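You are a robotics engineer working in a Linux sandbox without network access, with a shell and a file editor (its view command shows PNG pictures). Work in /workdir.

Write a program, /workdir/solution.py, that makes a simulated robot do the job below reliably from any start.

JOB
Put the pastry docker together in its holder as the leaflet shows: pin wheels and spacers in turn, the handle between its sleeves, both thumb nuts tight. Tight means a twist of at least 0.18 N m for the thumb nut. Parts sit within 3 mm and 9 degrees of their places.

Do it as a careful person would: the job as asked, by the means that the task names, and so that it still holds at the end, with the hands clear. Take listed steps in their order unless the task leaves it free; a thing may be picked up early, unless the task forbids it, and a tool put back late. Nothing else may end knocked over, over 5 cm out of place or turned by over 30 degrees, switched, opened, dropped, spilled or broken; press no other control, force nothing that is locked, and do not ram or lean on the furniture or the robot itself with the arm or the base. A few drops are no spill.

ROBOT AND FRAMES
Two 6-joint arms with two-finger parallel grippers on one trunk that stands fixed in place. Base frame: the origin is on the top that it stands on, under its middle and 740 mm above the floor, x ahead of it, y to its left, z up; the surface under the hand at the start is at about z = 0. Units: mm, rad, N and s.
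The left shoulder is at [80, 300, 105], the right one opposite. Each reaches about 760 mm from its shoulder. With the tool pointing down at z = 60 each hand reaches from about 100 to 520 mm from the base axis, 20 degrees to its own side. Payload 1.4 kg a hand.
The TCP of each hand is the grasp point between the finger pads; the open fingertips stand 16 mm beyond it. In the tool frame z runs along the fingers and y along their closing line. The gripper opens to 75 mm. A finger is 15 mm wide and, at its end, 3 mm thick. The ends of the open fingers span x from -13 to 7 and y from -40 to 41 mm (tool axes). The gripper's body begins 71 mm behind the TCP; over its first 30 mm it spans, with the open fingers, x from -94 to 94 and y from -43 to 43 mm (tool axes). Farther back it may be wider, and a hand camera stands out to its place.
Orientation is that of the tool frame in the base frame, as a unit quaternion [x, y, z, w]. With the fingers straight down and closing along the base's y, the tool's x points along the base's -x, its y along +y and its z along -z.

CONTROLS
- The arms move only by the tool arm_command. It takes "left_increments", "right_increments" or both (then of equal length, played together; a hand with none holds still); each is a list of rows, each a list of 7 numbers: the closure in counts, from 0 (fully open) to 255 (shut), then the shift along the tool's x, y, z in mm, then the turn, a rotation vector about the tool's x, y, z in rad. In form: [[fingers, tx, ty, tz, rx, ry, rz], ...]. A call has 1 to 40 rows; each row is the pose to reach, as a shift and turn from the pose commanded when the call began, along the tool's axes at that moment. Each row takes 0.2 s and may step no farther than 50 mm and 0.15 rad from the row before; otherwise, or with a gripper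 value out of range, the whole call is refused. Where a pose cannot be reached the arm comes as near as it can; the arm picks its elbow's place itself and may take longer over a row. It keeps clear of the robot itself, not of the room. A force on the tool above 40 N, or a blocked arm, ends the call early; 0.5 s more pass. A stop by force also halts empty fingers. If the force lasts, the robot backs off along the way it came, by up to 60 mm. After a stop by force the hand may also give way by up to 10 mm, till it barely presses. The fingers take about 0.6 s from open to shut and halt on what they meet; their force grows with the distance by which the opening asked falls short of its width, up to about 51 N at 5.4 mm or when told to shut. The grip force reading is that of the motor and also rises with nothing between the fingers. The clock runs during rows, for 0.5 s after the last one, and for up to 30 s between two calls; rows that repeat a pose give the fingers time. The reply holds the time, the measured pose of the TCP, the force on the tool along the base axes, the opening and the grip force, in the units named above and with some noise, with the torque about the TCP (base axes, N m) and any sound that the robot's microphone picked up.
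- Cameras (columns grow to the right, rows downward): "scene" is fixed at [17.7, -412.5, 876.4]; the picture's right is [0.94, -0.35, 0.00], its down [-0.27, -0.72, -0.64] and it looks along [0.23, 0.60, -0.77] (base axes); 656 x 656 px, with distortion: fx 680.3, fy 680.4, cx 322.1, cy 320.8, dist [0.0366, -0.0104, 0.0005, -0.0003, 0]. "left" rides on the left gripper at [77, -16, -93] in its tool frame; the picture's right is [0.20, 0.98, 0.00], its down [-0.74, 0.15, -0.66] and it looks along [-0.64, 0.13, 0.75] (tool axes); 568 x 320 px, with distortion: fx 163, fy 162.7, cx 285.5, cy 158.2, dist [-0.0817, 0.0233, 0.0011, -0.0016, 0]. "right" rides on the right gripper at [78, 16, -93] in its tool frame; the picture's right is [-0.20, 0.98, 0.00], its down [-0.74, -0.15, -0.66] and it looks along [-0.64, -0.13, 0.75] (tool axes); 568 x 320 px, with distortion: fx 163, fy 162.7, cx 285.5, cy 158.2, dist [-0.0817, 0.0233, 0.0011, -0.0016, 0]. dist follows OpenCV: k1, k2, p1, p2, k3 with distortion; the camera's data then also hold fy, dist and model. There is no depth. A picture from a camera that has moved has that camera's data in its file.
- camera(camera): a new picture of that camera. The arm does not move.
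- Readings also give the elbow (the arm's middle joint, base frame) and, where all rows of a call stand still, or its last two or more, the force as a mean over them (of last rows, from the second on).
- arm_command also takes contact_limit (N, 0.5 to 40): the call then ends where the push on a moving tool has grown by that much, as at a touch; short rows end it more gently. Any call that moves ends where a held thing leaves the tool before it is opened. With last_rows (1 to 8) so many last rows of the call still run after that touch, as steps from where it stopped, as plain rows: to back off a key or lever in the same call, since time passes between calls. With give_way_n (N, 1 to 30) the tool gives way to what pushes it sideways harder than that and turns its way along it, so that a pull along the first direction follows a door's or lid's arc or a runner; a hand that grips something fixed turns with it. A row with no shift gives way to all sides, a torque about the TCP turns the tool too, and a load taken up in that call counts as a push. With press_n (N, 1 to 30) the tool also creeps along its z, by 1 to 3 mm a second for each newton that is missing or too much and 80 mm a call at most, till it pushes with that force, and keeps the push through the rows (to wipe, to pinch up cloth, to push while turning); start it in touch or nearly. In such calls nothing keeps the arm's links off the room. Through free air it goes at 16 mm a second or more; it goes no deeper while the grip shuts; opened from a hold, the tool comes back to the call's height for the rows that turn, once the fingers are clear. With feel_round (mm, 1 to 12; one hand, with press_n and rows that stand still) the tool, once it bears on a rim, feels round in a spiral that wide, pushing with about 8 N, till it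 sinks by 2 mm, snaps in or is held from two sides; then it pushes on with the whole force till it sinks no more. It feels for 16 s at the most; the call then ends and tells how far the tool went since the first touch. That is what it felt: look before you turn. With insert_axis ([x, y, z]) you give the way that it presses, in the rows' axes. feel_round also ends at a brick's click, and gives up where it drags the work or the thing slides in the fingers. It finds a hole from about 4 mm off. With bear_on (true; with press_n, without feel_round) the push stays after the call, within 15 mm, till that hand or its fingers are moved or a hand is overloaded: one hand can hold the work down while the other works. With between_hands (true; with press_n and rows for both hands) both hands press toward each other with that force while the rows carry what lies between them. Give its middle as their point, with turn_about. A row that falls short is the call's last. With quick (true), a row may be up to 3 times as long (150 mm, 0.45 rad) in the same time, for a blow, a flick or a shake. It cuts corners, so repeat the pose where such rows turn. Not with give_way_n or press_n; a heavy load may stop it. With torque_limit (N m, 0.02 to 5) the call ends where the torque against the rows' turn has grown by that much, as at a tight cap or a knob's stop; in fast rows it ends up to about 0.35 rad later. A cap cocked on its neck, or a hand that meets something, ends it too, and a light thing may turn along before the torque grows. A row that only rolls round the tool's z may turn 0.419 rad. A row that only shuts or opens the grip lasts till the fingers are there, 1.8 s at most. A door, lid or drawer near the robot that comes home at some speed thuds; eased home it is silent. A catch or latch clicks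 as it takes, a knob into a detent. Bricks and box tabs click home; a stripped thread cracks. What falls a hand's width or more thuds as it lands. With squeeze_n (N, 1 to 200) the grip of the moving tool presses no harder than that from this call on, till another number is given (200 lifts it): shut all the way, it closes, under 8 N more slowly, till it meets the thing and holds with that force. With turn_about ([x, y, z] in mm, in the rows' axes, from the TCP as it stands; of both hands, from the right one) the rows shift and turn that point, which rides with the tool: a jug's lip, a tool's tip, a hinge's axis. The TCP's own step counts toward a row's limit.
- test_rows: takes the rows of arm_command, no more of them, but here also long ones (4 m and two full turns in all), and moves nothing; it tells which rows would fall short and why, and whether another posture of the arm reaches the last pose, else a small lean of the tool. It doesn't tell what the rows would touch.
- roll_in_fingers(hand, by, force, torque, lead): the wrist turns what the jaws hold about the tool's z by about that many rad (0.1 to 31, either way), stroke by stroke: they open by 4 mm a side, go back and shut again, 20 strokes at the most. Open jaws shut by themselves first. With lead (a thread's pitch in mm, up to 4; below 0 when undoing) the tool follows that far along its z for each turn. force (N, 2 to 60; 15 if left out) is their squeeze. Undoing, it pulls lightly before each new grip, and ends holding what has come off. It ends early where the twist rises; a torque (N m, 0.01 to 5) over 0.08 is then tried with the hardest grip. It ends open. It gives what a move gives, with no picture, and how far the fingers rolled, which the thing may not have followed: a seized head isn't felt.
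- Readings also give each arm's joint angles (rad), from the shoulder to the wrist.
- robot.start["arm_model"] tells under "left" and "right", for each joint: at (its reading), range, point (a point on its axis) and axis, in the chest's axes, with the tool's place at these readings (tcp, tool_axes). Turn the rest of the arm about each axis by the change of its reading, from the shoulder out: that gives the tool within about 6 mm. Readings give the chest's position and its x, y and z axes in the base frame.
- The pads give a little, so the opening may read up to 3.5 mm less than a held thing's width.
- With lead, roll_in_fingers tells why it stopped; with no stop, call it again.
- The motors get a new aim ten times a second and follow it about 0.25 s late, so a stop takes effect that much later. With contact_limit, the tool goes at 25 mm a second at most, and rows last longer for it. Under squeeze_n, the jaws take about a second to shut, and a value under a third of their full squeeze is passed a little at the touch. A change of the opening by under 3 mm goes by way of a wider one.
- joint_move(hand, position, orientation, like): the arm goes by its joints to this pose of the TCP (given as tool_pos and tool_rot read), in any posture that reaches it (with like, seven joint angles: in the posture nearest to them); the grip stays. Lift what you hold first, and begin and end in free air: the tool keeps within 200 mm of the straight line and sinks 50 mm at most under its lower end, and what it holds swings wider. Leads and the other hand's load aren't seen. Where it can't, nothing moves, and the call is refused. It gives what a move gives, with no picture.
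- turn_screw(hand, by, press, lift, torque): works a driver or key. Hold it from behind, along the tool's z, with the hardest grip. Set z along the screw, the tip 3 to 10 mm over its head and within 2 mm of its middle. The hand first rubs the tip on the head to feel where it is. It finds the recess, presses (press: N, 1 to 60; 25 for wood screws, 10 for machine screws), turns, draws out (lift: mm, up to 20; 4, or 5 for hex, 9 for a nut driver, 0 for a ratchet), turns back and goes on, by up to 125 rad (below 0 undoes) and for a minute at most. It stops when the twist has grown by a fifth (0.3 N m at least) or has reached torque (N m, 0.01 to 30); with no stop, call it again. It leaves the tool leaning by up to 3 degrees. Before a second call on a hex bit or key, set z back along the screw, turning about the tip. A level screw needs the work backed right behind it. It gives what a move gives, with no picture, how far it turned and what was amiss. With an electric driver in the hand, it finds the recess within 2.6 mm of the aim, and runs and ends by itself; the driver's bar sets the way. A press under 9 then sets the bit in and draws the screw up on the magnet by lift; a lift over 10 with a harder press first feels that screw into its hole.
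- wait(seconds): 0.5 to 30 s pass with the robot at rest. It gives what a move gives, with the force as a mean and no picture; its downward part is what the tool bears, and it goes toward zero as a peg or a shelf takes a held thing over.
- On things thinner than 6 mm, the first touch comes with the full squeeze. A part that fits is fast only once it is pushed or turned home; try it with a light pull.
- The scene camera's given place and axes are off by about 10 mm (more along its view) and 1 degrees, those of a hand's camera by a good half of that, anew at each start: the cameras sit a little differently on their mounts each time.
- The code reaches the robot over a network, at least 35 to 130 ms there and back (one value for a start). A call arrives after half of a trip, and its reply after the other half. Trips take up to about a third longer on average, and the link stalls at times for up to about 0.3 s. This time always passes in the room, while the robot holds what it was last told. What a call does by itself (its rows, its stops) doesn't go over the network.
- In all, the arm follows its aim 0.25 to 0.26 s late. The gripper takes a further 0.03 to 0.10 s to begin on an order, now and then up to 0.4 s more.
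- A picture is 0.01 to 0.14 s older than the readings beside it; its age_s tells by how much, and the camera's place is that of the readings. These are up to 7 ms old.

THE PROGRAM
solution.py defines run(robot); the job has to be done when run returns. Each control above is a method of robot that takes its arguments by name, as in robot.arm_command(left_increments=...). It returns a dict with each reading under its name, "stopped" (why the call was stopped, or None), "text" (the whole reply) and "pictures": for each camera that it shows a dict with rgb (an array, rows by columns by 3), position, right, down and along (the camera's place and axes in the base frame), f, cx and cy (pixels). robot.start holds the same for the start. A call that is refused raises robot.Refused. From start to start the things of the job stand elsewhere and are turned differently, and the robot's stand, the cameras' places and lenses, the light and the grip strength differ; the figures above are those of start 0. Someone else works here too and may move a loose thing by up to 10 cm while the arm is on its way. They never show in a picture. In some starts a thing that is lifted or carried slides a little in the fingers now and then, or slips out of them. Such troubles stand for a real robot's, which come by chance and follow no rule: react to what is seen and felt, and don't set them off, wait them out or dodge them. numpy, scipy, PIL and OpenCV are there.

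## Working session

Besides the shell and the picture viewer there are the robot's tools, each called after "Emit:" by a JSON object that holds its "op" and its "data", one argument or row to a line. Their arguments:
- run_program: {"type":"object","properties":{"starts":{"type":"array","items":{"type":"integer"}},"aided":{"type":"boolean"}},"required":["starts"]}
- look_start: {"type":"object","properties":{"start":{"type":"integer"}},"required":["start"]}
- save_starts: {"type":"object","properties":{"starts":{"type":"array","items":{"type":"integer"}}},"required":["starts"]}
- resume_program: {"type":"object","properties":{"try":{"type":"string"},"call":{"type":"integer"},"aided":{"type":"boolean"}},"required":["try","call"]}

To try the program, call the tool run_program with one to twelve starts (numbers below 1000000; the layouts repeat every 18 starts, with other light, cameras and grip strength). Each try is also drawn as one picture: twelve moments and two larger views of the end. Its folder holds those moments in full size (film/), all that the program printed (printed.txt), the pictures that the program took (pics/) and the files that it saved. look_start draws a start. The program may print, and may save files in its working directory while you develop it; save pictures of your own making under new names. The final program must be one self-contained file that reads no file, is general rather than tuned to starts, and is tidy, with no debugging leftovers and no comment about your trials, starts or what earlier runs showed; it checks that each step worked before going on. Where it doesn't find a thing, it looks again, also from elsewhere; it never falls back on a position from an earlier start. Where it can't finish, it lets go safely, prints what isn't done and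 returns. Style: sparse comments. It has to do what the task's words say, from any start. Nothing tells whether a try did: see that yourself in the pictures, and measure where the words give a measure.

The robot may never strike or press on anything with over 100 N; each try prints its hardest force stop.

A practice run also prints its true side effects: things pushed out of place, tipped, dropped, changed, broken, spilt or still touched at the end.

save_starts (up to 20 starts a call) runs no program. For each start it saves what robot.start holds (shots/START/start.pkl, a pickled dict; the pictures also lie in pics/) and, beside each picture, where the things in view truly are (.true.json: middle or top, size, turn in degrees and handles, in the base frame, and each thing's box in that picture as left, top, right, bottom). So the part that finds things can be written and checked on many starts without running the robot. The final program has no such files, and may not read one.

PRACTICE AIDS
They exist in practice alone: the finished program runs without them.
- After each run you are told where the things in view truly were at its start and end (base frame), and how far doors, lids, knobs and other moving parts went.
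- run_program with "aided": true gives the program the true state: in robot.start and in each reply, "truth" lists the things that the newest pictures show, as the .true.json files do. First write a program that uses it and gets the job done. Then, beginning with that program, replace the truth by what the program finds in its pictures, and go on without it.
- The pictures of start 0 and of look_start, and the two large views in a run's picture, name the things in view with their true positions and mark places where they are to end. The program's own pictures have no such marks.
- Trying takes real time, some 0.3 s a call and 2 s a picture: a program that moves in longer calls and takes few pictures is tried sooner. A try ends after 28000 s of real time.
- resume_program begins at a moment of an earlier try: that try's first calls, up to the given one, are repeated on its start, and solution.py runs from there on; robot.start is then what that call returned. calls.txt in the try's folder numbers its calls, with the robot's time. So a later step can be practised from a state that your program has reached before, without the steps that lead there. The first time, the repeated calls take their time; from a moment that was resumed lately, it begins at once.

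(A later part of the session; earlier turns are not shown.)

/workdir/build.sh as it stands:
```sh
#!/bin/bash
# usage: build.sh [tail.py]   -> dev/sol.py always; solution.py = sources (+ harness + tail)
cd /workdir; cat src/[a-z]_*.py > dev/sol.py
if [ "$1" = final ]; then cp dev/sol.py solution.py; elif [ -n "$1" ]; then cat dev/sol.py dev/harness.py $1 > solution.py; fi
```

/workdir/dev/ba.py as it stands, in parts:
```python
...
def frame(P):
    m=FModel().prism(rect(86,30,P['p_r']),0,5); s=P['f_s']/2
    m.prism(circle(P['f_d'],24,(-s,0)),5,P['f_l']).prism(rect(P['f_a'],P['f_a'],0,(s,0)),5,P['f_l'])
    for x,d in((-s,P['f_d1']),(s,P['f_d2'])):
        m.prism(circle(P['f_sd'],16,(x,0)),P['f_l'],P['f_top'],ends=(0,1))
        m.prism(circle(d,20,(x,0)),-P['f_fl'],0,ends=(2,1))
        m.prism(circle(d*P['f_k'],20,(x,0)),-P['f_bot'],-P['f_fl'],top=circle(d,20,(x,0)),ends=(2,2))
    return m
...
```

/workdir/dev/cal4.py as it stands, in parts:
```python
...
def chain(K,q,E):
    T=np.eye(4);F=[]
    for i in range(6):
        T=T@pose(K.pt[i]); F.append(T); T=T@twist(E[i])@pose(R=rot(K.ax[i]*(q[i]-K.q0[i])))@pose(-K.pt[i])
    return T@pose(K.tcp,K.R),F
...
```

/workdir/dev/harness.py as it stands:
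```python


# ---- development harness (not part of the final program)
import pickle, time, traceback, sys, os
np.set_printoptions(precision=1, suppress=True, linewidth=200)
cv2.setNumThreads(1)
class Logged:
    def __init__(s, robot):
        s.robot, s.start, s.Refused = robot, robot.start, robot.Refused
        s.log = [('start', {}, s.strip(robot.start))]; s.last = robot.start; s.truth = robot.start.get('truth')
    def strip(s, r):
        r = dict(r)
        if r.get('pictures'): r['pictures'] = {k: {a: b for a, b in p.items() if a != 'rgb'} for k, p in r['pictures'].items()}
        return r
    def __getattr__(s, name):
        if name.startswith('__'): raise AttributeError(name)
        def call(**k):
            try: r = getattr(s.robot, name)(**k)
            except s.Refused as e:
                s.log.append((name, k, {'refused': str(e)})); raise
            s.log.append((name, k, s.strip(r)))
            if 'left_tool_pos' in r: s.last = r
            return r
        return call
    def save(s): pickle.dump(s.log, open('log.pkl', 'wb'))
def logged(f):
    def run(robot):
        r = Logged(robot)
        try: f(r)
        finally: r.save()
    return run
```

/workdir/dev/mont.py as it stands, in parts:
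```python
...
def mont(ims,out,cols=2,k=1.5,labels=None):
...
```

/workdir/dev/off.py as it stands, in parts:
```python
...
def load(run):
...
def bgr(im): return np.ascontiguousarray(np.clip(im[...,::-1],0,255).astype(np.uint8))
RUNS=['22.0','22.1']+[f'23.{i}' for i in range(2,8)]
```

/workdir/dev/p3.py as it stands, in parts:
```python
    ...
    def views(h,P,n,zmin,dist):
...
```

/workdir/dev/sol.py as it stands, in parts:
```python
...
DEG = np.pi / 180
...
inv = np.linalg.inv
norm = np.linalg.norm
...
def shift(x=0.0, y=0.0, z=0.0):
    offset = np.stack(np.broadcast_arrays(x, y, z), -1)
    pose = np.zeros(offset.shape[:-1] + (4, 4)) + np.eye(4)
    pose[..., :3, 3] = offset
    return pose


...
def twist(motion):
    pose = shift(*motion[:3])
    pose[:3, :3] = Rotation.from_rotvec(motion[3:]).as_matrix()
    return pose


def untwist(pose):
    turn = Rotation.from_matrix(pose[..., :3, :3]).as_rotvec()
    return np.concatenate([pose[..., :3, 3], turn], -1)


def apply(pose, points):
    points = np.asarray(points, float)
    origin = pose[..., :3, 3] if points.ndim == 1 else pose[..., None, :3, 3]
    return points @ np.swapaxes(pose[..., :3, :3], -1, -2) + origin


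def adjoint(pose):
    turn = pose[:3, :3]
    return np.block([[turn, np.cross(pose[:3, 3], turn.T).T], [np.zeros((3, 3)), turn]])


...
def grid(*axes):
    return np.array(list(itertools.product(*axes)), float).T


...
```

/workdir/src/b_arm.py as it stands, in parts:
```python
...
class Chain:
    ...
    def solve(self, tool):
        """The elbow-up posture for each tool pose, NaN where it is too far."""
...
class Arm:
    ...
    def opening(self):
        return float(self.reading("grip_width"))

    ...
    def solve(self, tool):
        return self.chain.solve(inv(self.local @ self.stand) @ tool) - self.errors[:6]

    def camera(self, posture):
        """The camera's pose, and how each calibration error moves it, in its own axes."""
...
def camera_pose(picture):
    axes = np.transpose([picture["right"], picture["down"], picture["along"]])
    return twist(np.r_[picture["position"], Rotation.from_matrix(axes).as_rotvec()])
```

View /workdir/v/a.png

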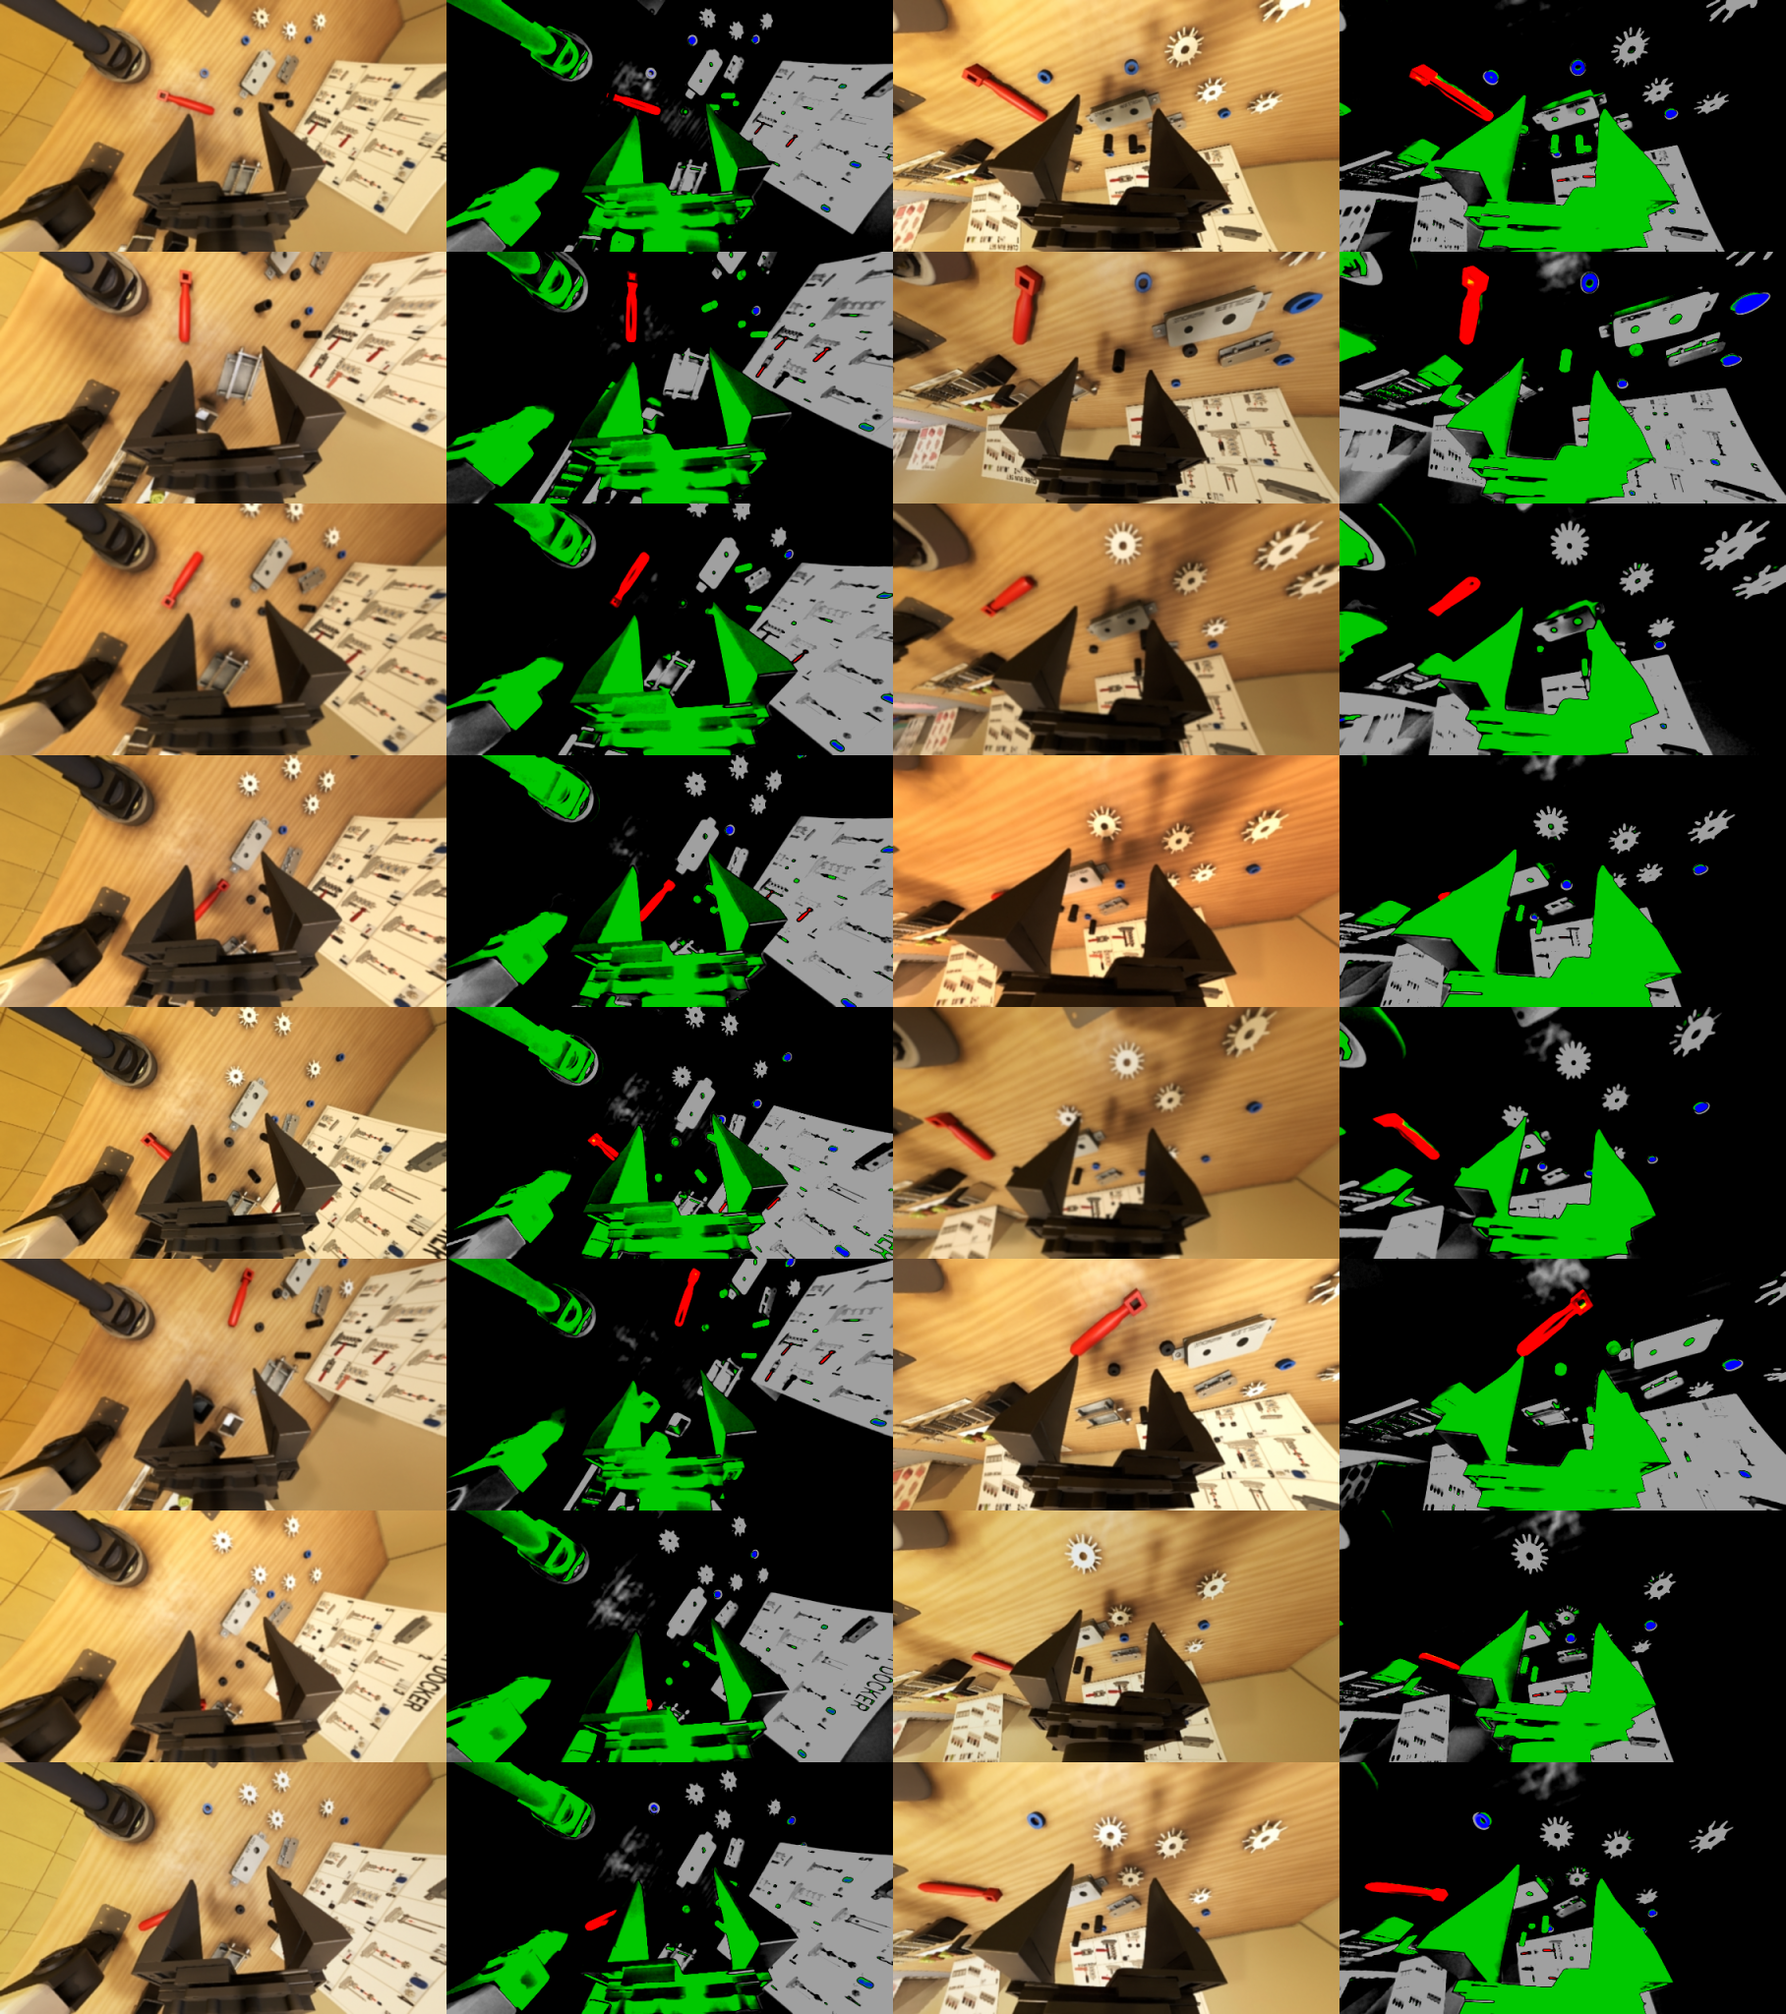

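```bash
cd /workdir/src && cat > c_view.py <<'E'


# Pictures

BLUE, BLACK, RED, PALE = range(4)
FINGERTIP = np.array([7, 0.8, 14.5])


def finger(opening, side):
    corners = np.array([[7, 0, 15], [7, 3, 15], [7, 0, -58], [7, 26, -58], [-85, 0, -58],
                        [-85, 32, -58]])
    return (corners + [0, opening / 2, 0]) * [1, side, 1]


class View:
    """A hand camera's picture, with the posture it was taken in and what was seen in it."""

    def __init__(self, arm, picture):
        self.arm, self.opening = arm, arm.opening
        self.posture = arm.chain.solve(camera_pose(picture) @ inv(arm.drawn_mount))
        self.pose = arm.camera(self.posture)[0]
        self.slack = np.zeros(6)
        self.sightings = {}
        self.focal = np.array([picture["f"], picture.get("fy", picture["f"])])
        self.centre = np.array([picture["cx"], picture["cy"]])
        self.distortion = np.array(picture["dist"], float)
        self.rgb = picture["rgb"]
        self.size = np.array(self.rgb.shape[1::-1])
        self.cover_hand()
        pixels, seen = self.locate(grid(range(120, 460, 10), range(-400, 400, 10), [0]).T)
        colours = self.sample(self.rgb, pixels[None])[0][seen]
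        colours = colours if len(colours) > 30 else self.rgb[:60].reshape(-1, 3)
        self.wood = np.median(colours, 0).astype(np.float32)

    @property
    def image(self):
        return cv2.GaussianBlur(self.rgb.astype(np.float32), (0, 0), 0.6)

    def cover_hand(self, load=None):
        back = inv(self.arm.mount)
        hidden = np.pad(np.zeros(self.size[::-1] - 2, np.uint8), 1, constant_values=1)
        palm = grid([-94, 8], [-80, -30, 30, 80], [-62, -130]).T
        for body in (finger(self.opening, -1), finger(self.opening, 1), palm, load):
            if body is not None:
                pixels = self.project(apply(back, body)).clip(-2000, 2000).round().astype(np.int32)
                cv2.fillConvexPoly(hidden, cv2.convexHull(pixels), 1)
        self.clear = cv2.dilate(hidden, np.ones((7, 7))) == 0

    def project(self, points):
        """Pixels of points given in the camera's frame."""
        depth = np.maximum(points[..., Z], 1e-3)
        x, y = np.clip(points[..., X] / depth, -4, 4), np.clip(points[..., Y] / depth, -4, 4)
        k1, k2, p1, p2, k3 = self.distortion.tolist()
        r2 = x * x + y * y
        gain = 1 + r2 * (k1 + r2 * (k2 + r2 * k3)) + 2 * (p1 * y + p2 * x)
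        return np.stack([x * gain + p2 * r2, y * gain + p1 * r2], -1) * self.focal + self.centre

    def shows(self, pixels):
        column, row = np.moveaxis(np.clip(pixels.round(), 0, self.size - 1).astype(int), -1, 0)
        return self.clear[row, column]

    def locate(self, points):
        points = apply(inv(self.pose), points)
        pixels = self.project(points)
        return pixels, self.shows(pixels) & (points[..., Z] > 10)

    def ground(self, pixels, height):
        lens = np.column_stack([np.diag([*self.focal, 0])[:, :2], [*self.centre, 1]])
        flat = cv2.undistortPointsIter(np.reshape(pixels, (-1, 1, 2)).astype(float), lens,
                                       self.distortion, None, None, (3, 40, 1e-6))[:, 0]
        rays = np.column_stack([flat, np.ones(len(flat))]) @ self.pose[:3, :3].T
        return self.pose[:3, 3] + rays * (height - self.pose[Z, 3]) / np.minimum(rays[:, Z:], -0.01)

    def residuals(self, points, sighting):
        """How far camera-frame points lie from their seen edges, and what motion changes that."""
        pixels = self.project(points + np.vstack([np.zeros(3), 0.01 * np.eye(3)])[:, None])
        slopes = ((pixels[1:] - pixels[0]) * sighting[:, 5:7]).sum(-1).T / 0.01
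        misses = ((sighting[:, 3:5] - pixels[0]) * sighting[:, 5:7]).sum(1)
        return misses, np.hstack([slopes, np.cross(points, slopes)])

    @staticmethod
    def sample(image, pixels, method=cv2.INTER_LINEAR):
        return cv2.remap(image, pixels.astype(np.float32), None, method, None, cv2.BORDER_REPLICATE)

    def tones(self):
        """How blue, black, red and pale each pixel is beside the wood of the table, 0 to 1."""
        red, green, blue = np.moveaxis(np.log((self.image + 10) / (self.wood + 10)), -1, 0)
        cool = blue - red
        tones = [np.minimum((cool - 0.8) / 0.3, (-0.2 - red) / 0.3),
                 np.minimum((-0.65 - red) / 0.4, np.minimum(1.15 - cool, cool - 0.05) / 0.2),
                 (red - green - 0.35) / 0.3,
                 np.minimum((cool - 0.15) / 0.2, (red + 0.8) / 0.3)]
        return np.clip(np.stack(tones, -1), 0, 1)

    def blobs(self):
        """Tone and middle pixel of each small thing that lies whole and near in the picture."""
        tones, blobs = self.tones(), []
        tones[..., PALE] *= cv2.dilate(tones[..., BLUE], np.ones((7, 7))) < 0.3
        for tone, least, most in ((BLUE, 150, 1000), (BLACK, 250, 2600), (RED, 1500, 5000),
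                                  (PALE, 900, 3000)):
            patch = (tones[..., tone] > 0.5).astype(np.uint8)
            for rim in cv2.findContours(patch, cv2.RETR_EXTERNAL, cv2.CHAIN_APPROX_NONE)[0]:
                if len(rim) < 14 or not self.shows(rim).all():
                    continue
                spots = self.ground(rim, 10)
                reach = norm(spots.mean(0) - self.pose[:3, 3])
                area = cv2.contourArea(spots[:, :2].astype(np.float32))
                if least < area < most and reach < 2.1 * self.pose[Z, 3] and spots[:, X].max() < 500:
                    moments = cv2.moments(rim)
                    blobs.append((tone, np.array([moments["m10"], moments["m01"]]) / moments["m00"]))
        return blobs


def point_sighting(point, pixel, spread):
    """Rows of (point on the thing, pixel, normal of the edge, weight) for one seen point."""
    return np.array([[*point, *pixel, *normal, 1 / spread] for normal in np.eye(2)])


def fingertips(views):
    """A sighting of both fingertips from pictures that share their opening."""
    view = views[0]
    dark = np.median([each.image[..., 0] / each.wood[0] for each in views], 0).astype(np.float32)
    back, rows = inv(view.arm.mount), []
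    for side in (-1, 1):
        tip = (FINGERTIP + [0, view.opening / 2, 0]) * [1, side, 1]
        guess, behind = view.project(apply(back, [tip, tip - [0, 0, 5]]))
        ahead = (guess - behind) / norm(guess - behind)
        along, across = np.mgrid[-40:25:0.25, -16:16:0.25]
        window = guess + along[..., None] * ahead + across[..., None] * [-ahead[1], ahead[0]]
        patch = view.sample(dark, window, cv2.INTER_CUBIC)
        inside = (patch < (np.percentile(patch, 5) + np.median(patch[-60:])) / 2).astype(np.uint8)
        labels = cv2.connectedComponents(inside)[1]
        inside = labels == 1
        end = along[inside].max(initial=-40)
        if -25 < end < 24:
            aside = across[inside & (along > end - 2)].mean()
            pixel = guess + end * ahead + aside * np.array([-ahead[1], ahead[0]])
            rows.append(point_sighting(tip, pixel, 0.6))
    return np.vstack(rows + [np.zeros((0, 8))])
E
cat > e_scene.py <<'E'


# The scene

class Thing:
    """Something seen in the pictures. play tells how freely it may differ from its first pose."""

    def __init__(self, kind, pose, play=(50, 50, 0.01, 1e-4, 1e-4, 0.5)):
        self.kind, self.pose, self.anchor = kind, pose, pose
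        self.play = np.array(play, float)


class Scene:
    """Keeps the things and the arms' calibration in agreement with all pictures."""

    ARM_PLAY = np.r_[[1.5 * DEG] * 3, [2.5 * DEG] * 3, [3] * 3, [0.6 * DEG] * 2, [6] * 3, [DEG] * 3]
    JOINT_PLAY = 0.2 * DEG

    def __init__(self, arms):
        self.arms = arms
        self.views, self.tips, self.things = [], [], []

    def adjust(self, rounds=2, tolerance=2.0):
        things = list({thing: None for view in self.views for thing in view.sightings})
        columns = {arm: 17 * i + np.arange(17) for i, arm in enumerate(self.arms)}
        columns.update({thing: 34 + 6 * i + np.arange(6) for i, thing in enumerate(things)})
        prior = np.concatenate([self.ARM_PLAY] * 2 + [thing.play for thing in things]) ** -2
        for _ in range(rounds):
            state = [arm.errors for arm in self.arms]
            state += [untwist(inv(thing.anchor) @ thing.pose) for thing in things]
            hessian, gradient = np.diag(prior), -prior * np.concatenate(state)
            for view, sighting in self.tips:
                misses, slopes = view.residuals(apply(inv(view.arm.mount), sighting[:, :3]), sighting)
                slopes, used = -slopes * sighting[:, 7:], columns[view.arm][11:]
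                hessian[np.ix_(used, used)] += slopes.T @ slopes
                gradient[used] += slopes.T @ (misses * sighting[:, 7])
            slacks = {}
            for view in self.views:
                if view.sightings:
                    used = np.concatenate([columns[key] for key in (view.arm, *view.sightings)])
                    normal = self.view_equations(view, tolerance)
                    slack = np.linalg.solve(normal[:6, :6], normal[:6, 6:])
                    normal = normal[6:, 6:] - normal[6:, :6] @ slack
                    hessian[np.ix_(used, used)] += normal[:-1, :-1]
                    gradient[used] += normal[:-1, -1]
                    slacks[view] = slack, used
            step = np.linalg.solve(hessian, gradient)
            for arm in self.arms:
                arm.errors = arm.errors + step[columns[arm]]
            for thing in things:
                thing.pose = thing.pose @ twist(step[columns[thing]])
            for view, (slack, used) in slacks.items():
                view.slack = slack @ np.r_[-step[used], 1]
        for view in self.views:
            view.pose = view.arm.camera(view.posture)[0] @ twist(view.slack * (view in slacks))

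    def view_equations(self, view, tolerance):
        """Normal equations over the view's own slack, its arm's errors and the things in it."""
        pose, effects = view.arm.camera(view.posture)
        back = inv(pose @ twist(view.slack))
        sightings = list(view.sightings.values())
        owner = np.repeat(np.arange(len(sightings)), [len(each) for each in sightings])
        places = [back @ thing.pose for thing in view.sightings]
        points = np.vstack([apply(place, each[:, :3]) for place, each in zip(places, sightings)])
        misses, slopes = view.residuals(points, np.vstack(sightings))
        spread = np.bincount(owner, misses ** 2) / np.bincount(owner)
        weights = np.vstack(sightings)[:, 7] / (1 + spread / tolerance ** 2)[owner]
        rows = [-slopes, -slopes @ effects]
        rows += [slopes @ adjoint(place) * (owner == i)[:, None] for i, place in enumerate(places)]
        rows = np.column_stack(rows + [misses - slopes @ view.slack]) * weights[:, None]
        normal = rows.T @ rows
        wobble = effects[:, :6] * self.JOINT_PLAY
        normal[:6, :6] += inv(wobble @ wobble.T + np.diag([0.3] * 3 + [0.001] * 3) ** 2)
        return normal

    def bootstrap(self):
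        """A first calibration, from blobs of colour that several pictures show."""
        blobs = [(view, *blob) for view in self.views for blob in view.blobs()]
        tones = np.array([tone for _, tone, _ in blobs])
        for radius in (45, 35, 25, 18, 12, 10):
            spots = np.array([view.ground(pixel, 10)[0] for view, _, pixel in blobs])
            distances = norm(spots[:, None] - spots, axis=2) + 1e3 * (tones[:, None] != tones)
            left = np.ones(len(blobs), bool)
            for view in self.views:
                view.sightings = {}
            while left.any():
                seed = np.argmax(np.exp(-2 * (distances / radius) ** 2) @ left * left)
                group = [i for i in np.argsort(-distances[seed]) if left[i] and distances[seed, i] < radius]
                left[group] = False
                play = (50, 50, 10 if tones[seed] == BLACK else 2, 1e-4, 1e-4, 1e-4)
                thing = Thing(None, shift(*spots[group].mean(0)), play)
                for i in group if len(group) > 1 else []:
                    blobs[i][0].sightings[thing] = point_sighting([0, 0, 0], blobs[i][2], 1.5)
            self.adjust(3, radius / 4)
E
../build.sh; cd ../dev; cat > t5.py <<'E'
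from off import *
def boot(run,sel=None,tips=True):
    r,arms,pics,truth=load(run); S=Scene(list(arms.values())); S.truth=truth; S.extra=[]
    for h,a in arms.items():
        P=[p for p in pics if p[1]==h]; V=[view(arms,p) for p in P]; n=len([v for v in V if abs(v.opening-50)>4])
        S.views+=V[:n]; S.extra+=V[n:]
        for w in(75,30):
            W=[v for v in V if abs(v.opening-w)<4]; S.tips.append((W[0],fingertips(W)))
    S.adjust(3)
    for v in S.views+S.extra: v.cover_hand()
    S.bootstrap(); return S
if __name__=='__main__':
  ims=[]
  for run in RUNS:
    t=time.time(); S=boot(run); print(run,'%.1fs'%(time.time()-t),[len(s) for _,s in S.tips])
    for a in S.arms:
        e=np.concatenate([v.residuals(apply(inv(v.pose)@th.pose,s[:,:3]),s)[0] for v in S.views if v.arm is a for th,s in v.sightings.items()])
        print('  ',a.side,len(e)//2,np.median(abs(e)).round(2),np.degrees(a.errors[:6]),a.errors[6:9],np.degrees(a.errors[9:11]),a.errors[11:14],np.degrees(a.errors[14:]),np.concatenate([v.residuals(apply(inv(a.mount),s[:,:3]),s)[0] for v,s in S.tips if v.arm is a]))
    xs,ys=np.meshgrid(np.arange(660,0,-2.5),np.arange(900,-600,-2.5),indexing='ij'); P=np.stack([xs,ys,0*xs+8],-1); acc=0; W=1e-9
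    for v in S.views:
        uv,ok=v.locate(P); d=norm(P-v.pose[:3,3],axis=-1); w=(ok*(v.pose[2,3]/d)**2*(300/d)**2)[...,None]; acc=acc+w*v.sample(v.image/v.wood*[200,150,90],uv); W=W+w
    ims.append(bgr(acc/W))
  mont(ims,'../v/a.png',3,1)
E
python3 t5.py
```

```text
22.0 7.9s [4, 4, 4, 4]
   left 61 0.19 [ 0.3  0.2 -0.2 -0.9 -0.6 -0. ] [ 0.   1.7 -0.3] [ 0.1 -0.5] [-1.8  6.1  9.4] [0.1 0.4 0.3] [ 0.2  0.1 -0.1  0.  -0.7 -0.1  0.7  0.1]
   right 38 0.38 [-0.3  0.2  0.1 -2.3  1.7 -0.3] [ 0.  -1.7 -0.8] [0.3 0.2] [ 0.4  0.7 -6.2] [-0.3  0.3  0.1] [ 0.4 -0.1 -0.2  0.  -0.4 -0.1  0.3  0.1]
22.1 7.9s [4, 4, 4, 4]
   left 68 0.25 [-0.8  0.2 -0.9 -3.9 -2.7  1. ] [-0.9  1.7 -0.2] [ 0.4 -0.4] [ 3.9 -4.2 -1.6] [-0.3  0.2 -0.5] [ 0.4  0.3 -0.2  0.1 -0.5 -0.1  0.4  0. ]
   right 24 0.31 [-1.7  0.1  0.1  0.5 -1.7  2.8] [ 1.  -1.7  0.2] [-0.1 -0.1] [-1.3  6.6  5.1] [-0.6 -0.1  0.3] [ 0.2 -0.2 -0.3 -0.2 -0.4  0.5  0.5 -0.1]
23.2 7.8s [4, 4, 4, 4]
   left 79 0.31 [ 0.4  0.7  0.1  2.5 -2.6 -5. ] [0.  2.2 0.2] [ 0.4 -0.2] [ 5.2 -1.9  3. ] [-0.6 -0.5 -0.4] [ 0.6  0.  -0.3  0.4 -1.2 -0.2  0.7  0.1]
   right 27 0.3 [-0.3 -0.1  2.1  0.6  0.7  1.2] [ 0.  -2.1 -1.9] [0.3 0.1] [-0.9  3.1  6.8] [-0.4 -0.2 -0.4] [ 0.1 -0.1 -0.3  0.1 -0.5  0.1  0.6 -0.1]
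23.3 8.1s [4, 4, 4, 4]
   left 69 0.25 [-0.4  0.8 -0.5  0.1 -0.6  2.7] [-0.5  2.   0.6] [ 0.5 -0.5] [ 6.4  2.8 16.1] [-0.6 -0.5  1. ] [ 0.8  2.3  0.   0.6 -1.3 -2.2  0.7 -0.3]
   right 55 0.22 [-1.   0.4 -0.3  2.7 -0.4 -0.4] [ 0.6 -2.   0.7] [-0.2 -0. ] [2.2 1.9 2.1] [-0.9 -0.3  0.4] [ 0.1  0.2 -0.2  0.5 -0.4  0.2  0.4 -0.8]
23.4 7.5s [4, 4, 4, 4]
   left 74 0.31 [ 2.   0.6  0.6  5.  -0.7  0.5] [1.2 3.4 0.7] [ 0.2 -0.5] [ 3.5 -5.2 -2.3] [ 0.6  0.1 -0.1] [ 0.1  0.  -0.5  0.3 -0.6 -0.2  0.6  0. ]
   right 54 0.31 [ 1.1 -0.1  0.8 -0.3  1.6 -0.7] [-1.2 -3.3 -1.2] [-0.  -0.3] [-0.6 -7.1 -4. ] [-1.2 -0.8  0.3] [ 0.7  0.2  1.6  1.   0.4  0.1 -2.8 -1. ]
23.5 6.5s [4, 4, 4, 4]
   left 53 0.34 [ 1.6  1.5  0.6  1.3 -0.5  0.8] [ 0.8  1.5 -0.6] [ 1.  -0.6] [1.  0.4 7.5] [-1.3  0.1 -0.4] [ 0.3  0.2 -0.3  0.1 -0.7 -0.2  0.6  0.2]
   right 32 0.35 [ 0.4  0.9  0.2 -0.6  1.1  0.3] [-0.8 -1.5 -0.2] [-0.2  0. ] [  3.4  -6.4 -21. ] [-0.  -0.1  0. ] [ 0.7 -0.  -0.1 -0.1 -0.3 -0.  -0.2  0.2]
23.6 6.2s [4, 4, 4, 4]
   left 75 0.24 [ 0.7  0.8 -0.3  1.   0.1  0.8] [0.6 1.6 0.3] [ 0.4 -0.5] [ 2.2  1.5 -4.7] [-0.9  0.1 -0. ] [ 0.4  0.1 -0.4  0.1 -0.7 -0.3  0.4  0.4]
   right 39 0.27 [ 0.6 -0.1 -0.6 -0.7  0.9  3.7] [-0.5 -1.6  0.5] [-0.3  0.1] [-1.8 -8.   0.3] [-1.  -0.2  1. ] [ 0.2  0.5 -0.3  0.7 -0.3  0.6  0.4 -1.5]
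23.7 7.7s [4, 4, 4, 4]
   left 60 0.27 [0.6 0.9 0.  1.5 0.2 0.4] [0.2 1.7 0.3] [ 0.2 -0.6] [ 4.4 -3.2 11.6] [-0.7  0.2 -0.2] [ 0.1  0.2 -0.3  0.2 -0.6 -0.3  0.5  0.1]
   right 35 0.2 [-0.   0.2  0.1  0.2  1.  -1.5] [-0.3 -1.8  0.1] [-0.3 -0.3] [-4.8 -4.4  2.4] [-0.4 -0.2  0.5] [ 0.1  0.3 -0.2  0.3 -0.4  0.   0.5 -0.5]
```

```bash
cd /workdir; ls; ls src dev; cat build.sh; wc -l src/*.py; cat src/a_geometry.py
```

```text
build.sh
dev
pics
runs
shots
solution.py
src
start0
v
dev:
D4.pkl
G.pkl
__pycache__
arm1.py
ba.py
ba0.pkl
ba1.pkl
ba2.py
cal1.py
cal12.pkl
cal2.py
cal3.py
cal4.py
crops.py
d1.py
e1.py
e10.py
e11.py
e12.py
e13.py
e14.py
e2.py
e3.py
e4.py
e5.py
e6.py
e7.py
e8.py
e9.py
fing0.py
fing1.py
harness.py
kin0.py
lay.py
mont.py
off.py
ortho0.py
p1.py
p2.py
p3.py
p4.py
probe_lib.py
sol.py
t1.py
t2.py
t3.py
t4.py
t5.py
vis0.py

src:
a_geometry.py
b_arm.py
c_view.py
e_scene.py
#!/bin/bash
# usage: build.sh [tail.py]   -> dev/sol.py always; solution.py = sources (+ harness + tail)
cd /workdir; cat src/[a-z]_*.py > dev/sol.py
if [ "$1" = final ]; then cp dev/sol.py solution.py; elif [ -n "$1" ]; then cat dev/sol.py dev/harness.py $1 > solution.py; fi
   92 src/a_geometry.py
  230 src/b_arm.py
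  139 src/c_view.py
   94 src/e_scene.py
  555 total
"""Puts the pastry docker together in its holder. Lengths are in mm, poses are 4x4 matrices."""
import itertools

import cv2
import numpy as np
from scipy.spatial import ConvexHull
from scipy.spatial.transform import Rotation

X, Y, Z = range(3)
DEG = np.pi / 180
DOWN = np.diag([-1.0, 1, -1, 1])
inv = np.linalg.inv
norm = np.linalg.norm


class Setback(Exception):
    """A step that did not work and may be tried again."""


# Geometry

def shift(x=0.0, y=0.0, z=0.0):
    offset = np.stack(np.broadcast_arrays(x, y, z), -1)
    pose = np.zeros(offset.shape[:-1] + (4, 4)) + np.eye(4)
    pose[..., :3, 3] = offset
    return pose


def spin(axis, angle):
    pose = np.zeros(np.shape(angle) + (4, 4)) + np.eye(4)
    i, j = (axis + 1) % 3, (axis + 2) % 3
    pose[..., i, i] = pose[..., j, j] = np.cos(angle)
    pose[..., j, i] = np.sin(angle)
    pose[..., i, j] = -pose[..., j, i]
    return pose


def twist(motion):
    pose = shift(*motion[:3])
    pose[:3, :3] = Rotation.from_rotvec(motion[3:]).as_matrix()
    return pose


def untwist(pose):
    turn = Rotation.from_matrix(pose[..., :3, :3]).as_rotvec()
    return np.concatenate([pose[..., :3, 3], turn], -1)


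def apply(pose, points):
    points = np.asarray(points, float)
    origin = pose[..., :3, 3] if points.ndim == 1 else pose[..., None, :3, 3]
    return points @ np.swapaxes(pose[..., :3, :3], -1, -2) + origin


def adjoint(pose):
    turn = pose[:3, :3]
    return np.block([[turn, np.cross(pose[:3, 3], turn.T).T], [np.zeros((3, 3)), turn]])


def heading(pose):
    return np.arctan2(pose[1, 0], pose[0, 0])


def apart(one, other):
    return norm(one[:2, 3] - other[:2, 3])


def grid(*axes):
    return np.array(list(itertools.product(*axes)), float).T


def block(x, y, top, radius=0.0, length=0.0, width=0.0, yaw=0.0, slope=0.0):
    """An obstacle on the table: a rectangle grown by radius, whose sides recede by slope."""
    return [x, y, top, radius, length / 2, width / 2, yaw, slope]


def clearance(balls, radii, blocks):
    """The least gap between each set of balls and the blocks."""
    gap = np.full(balls.shape[:-1], 60, np.float32)
    bx, by, bz = np.moveaxis(balls.astype(np.float32), -1, 0)
    ceiling = bz - radii - 60
    for x, y, top, radius, length, width, yaw, slope in blocks:
        near = ceiling < top
        dx, dy, z = bx[near] - x, by[near] - y, bz[near]
        along = np.abs(dx * np.cos(yaw) + dy * np.sin(yaw)) - length
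        across = np.abs(dy * np.cos(yaw) - dx * np.sin(yaw)) - width
        side = np.hypot(np.maximum(along, 0), np.maximum(across, 0))
        side += np.minimum(np.maximum(along, across), 0) + slope * z - radius
        distance = np.hypot(np.maximum(side, 0), np.maximum(z - top, 0))
        distance += np.minimum(np.maximum(side, z - top), 0)
        gap[near] = np.minimum(gap[near], distance - np.broadcast_to(radii, near.shape)[near])
    return gap.min(-1)
```

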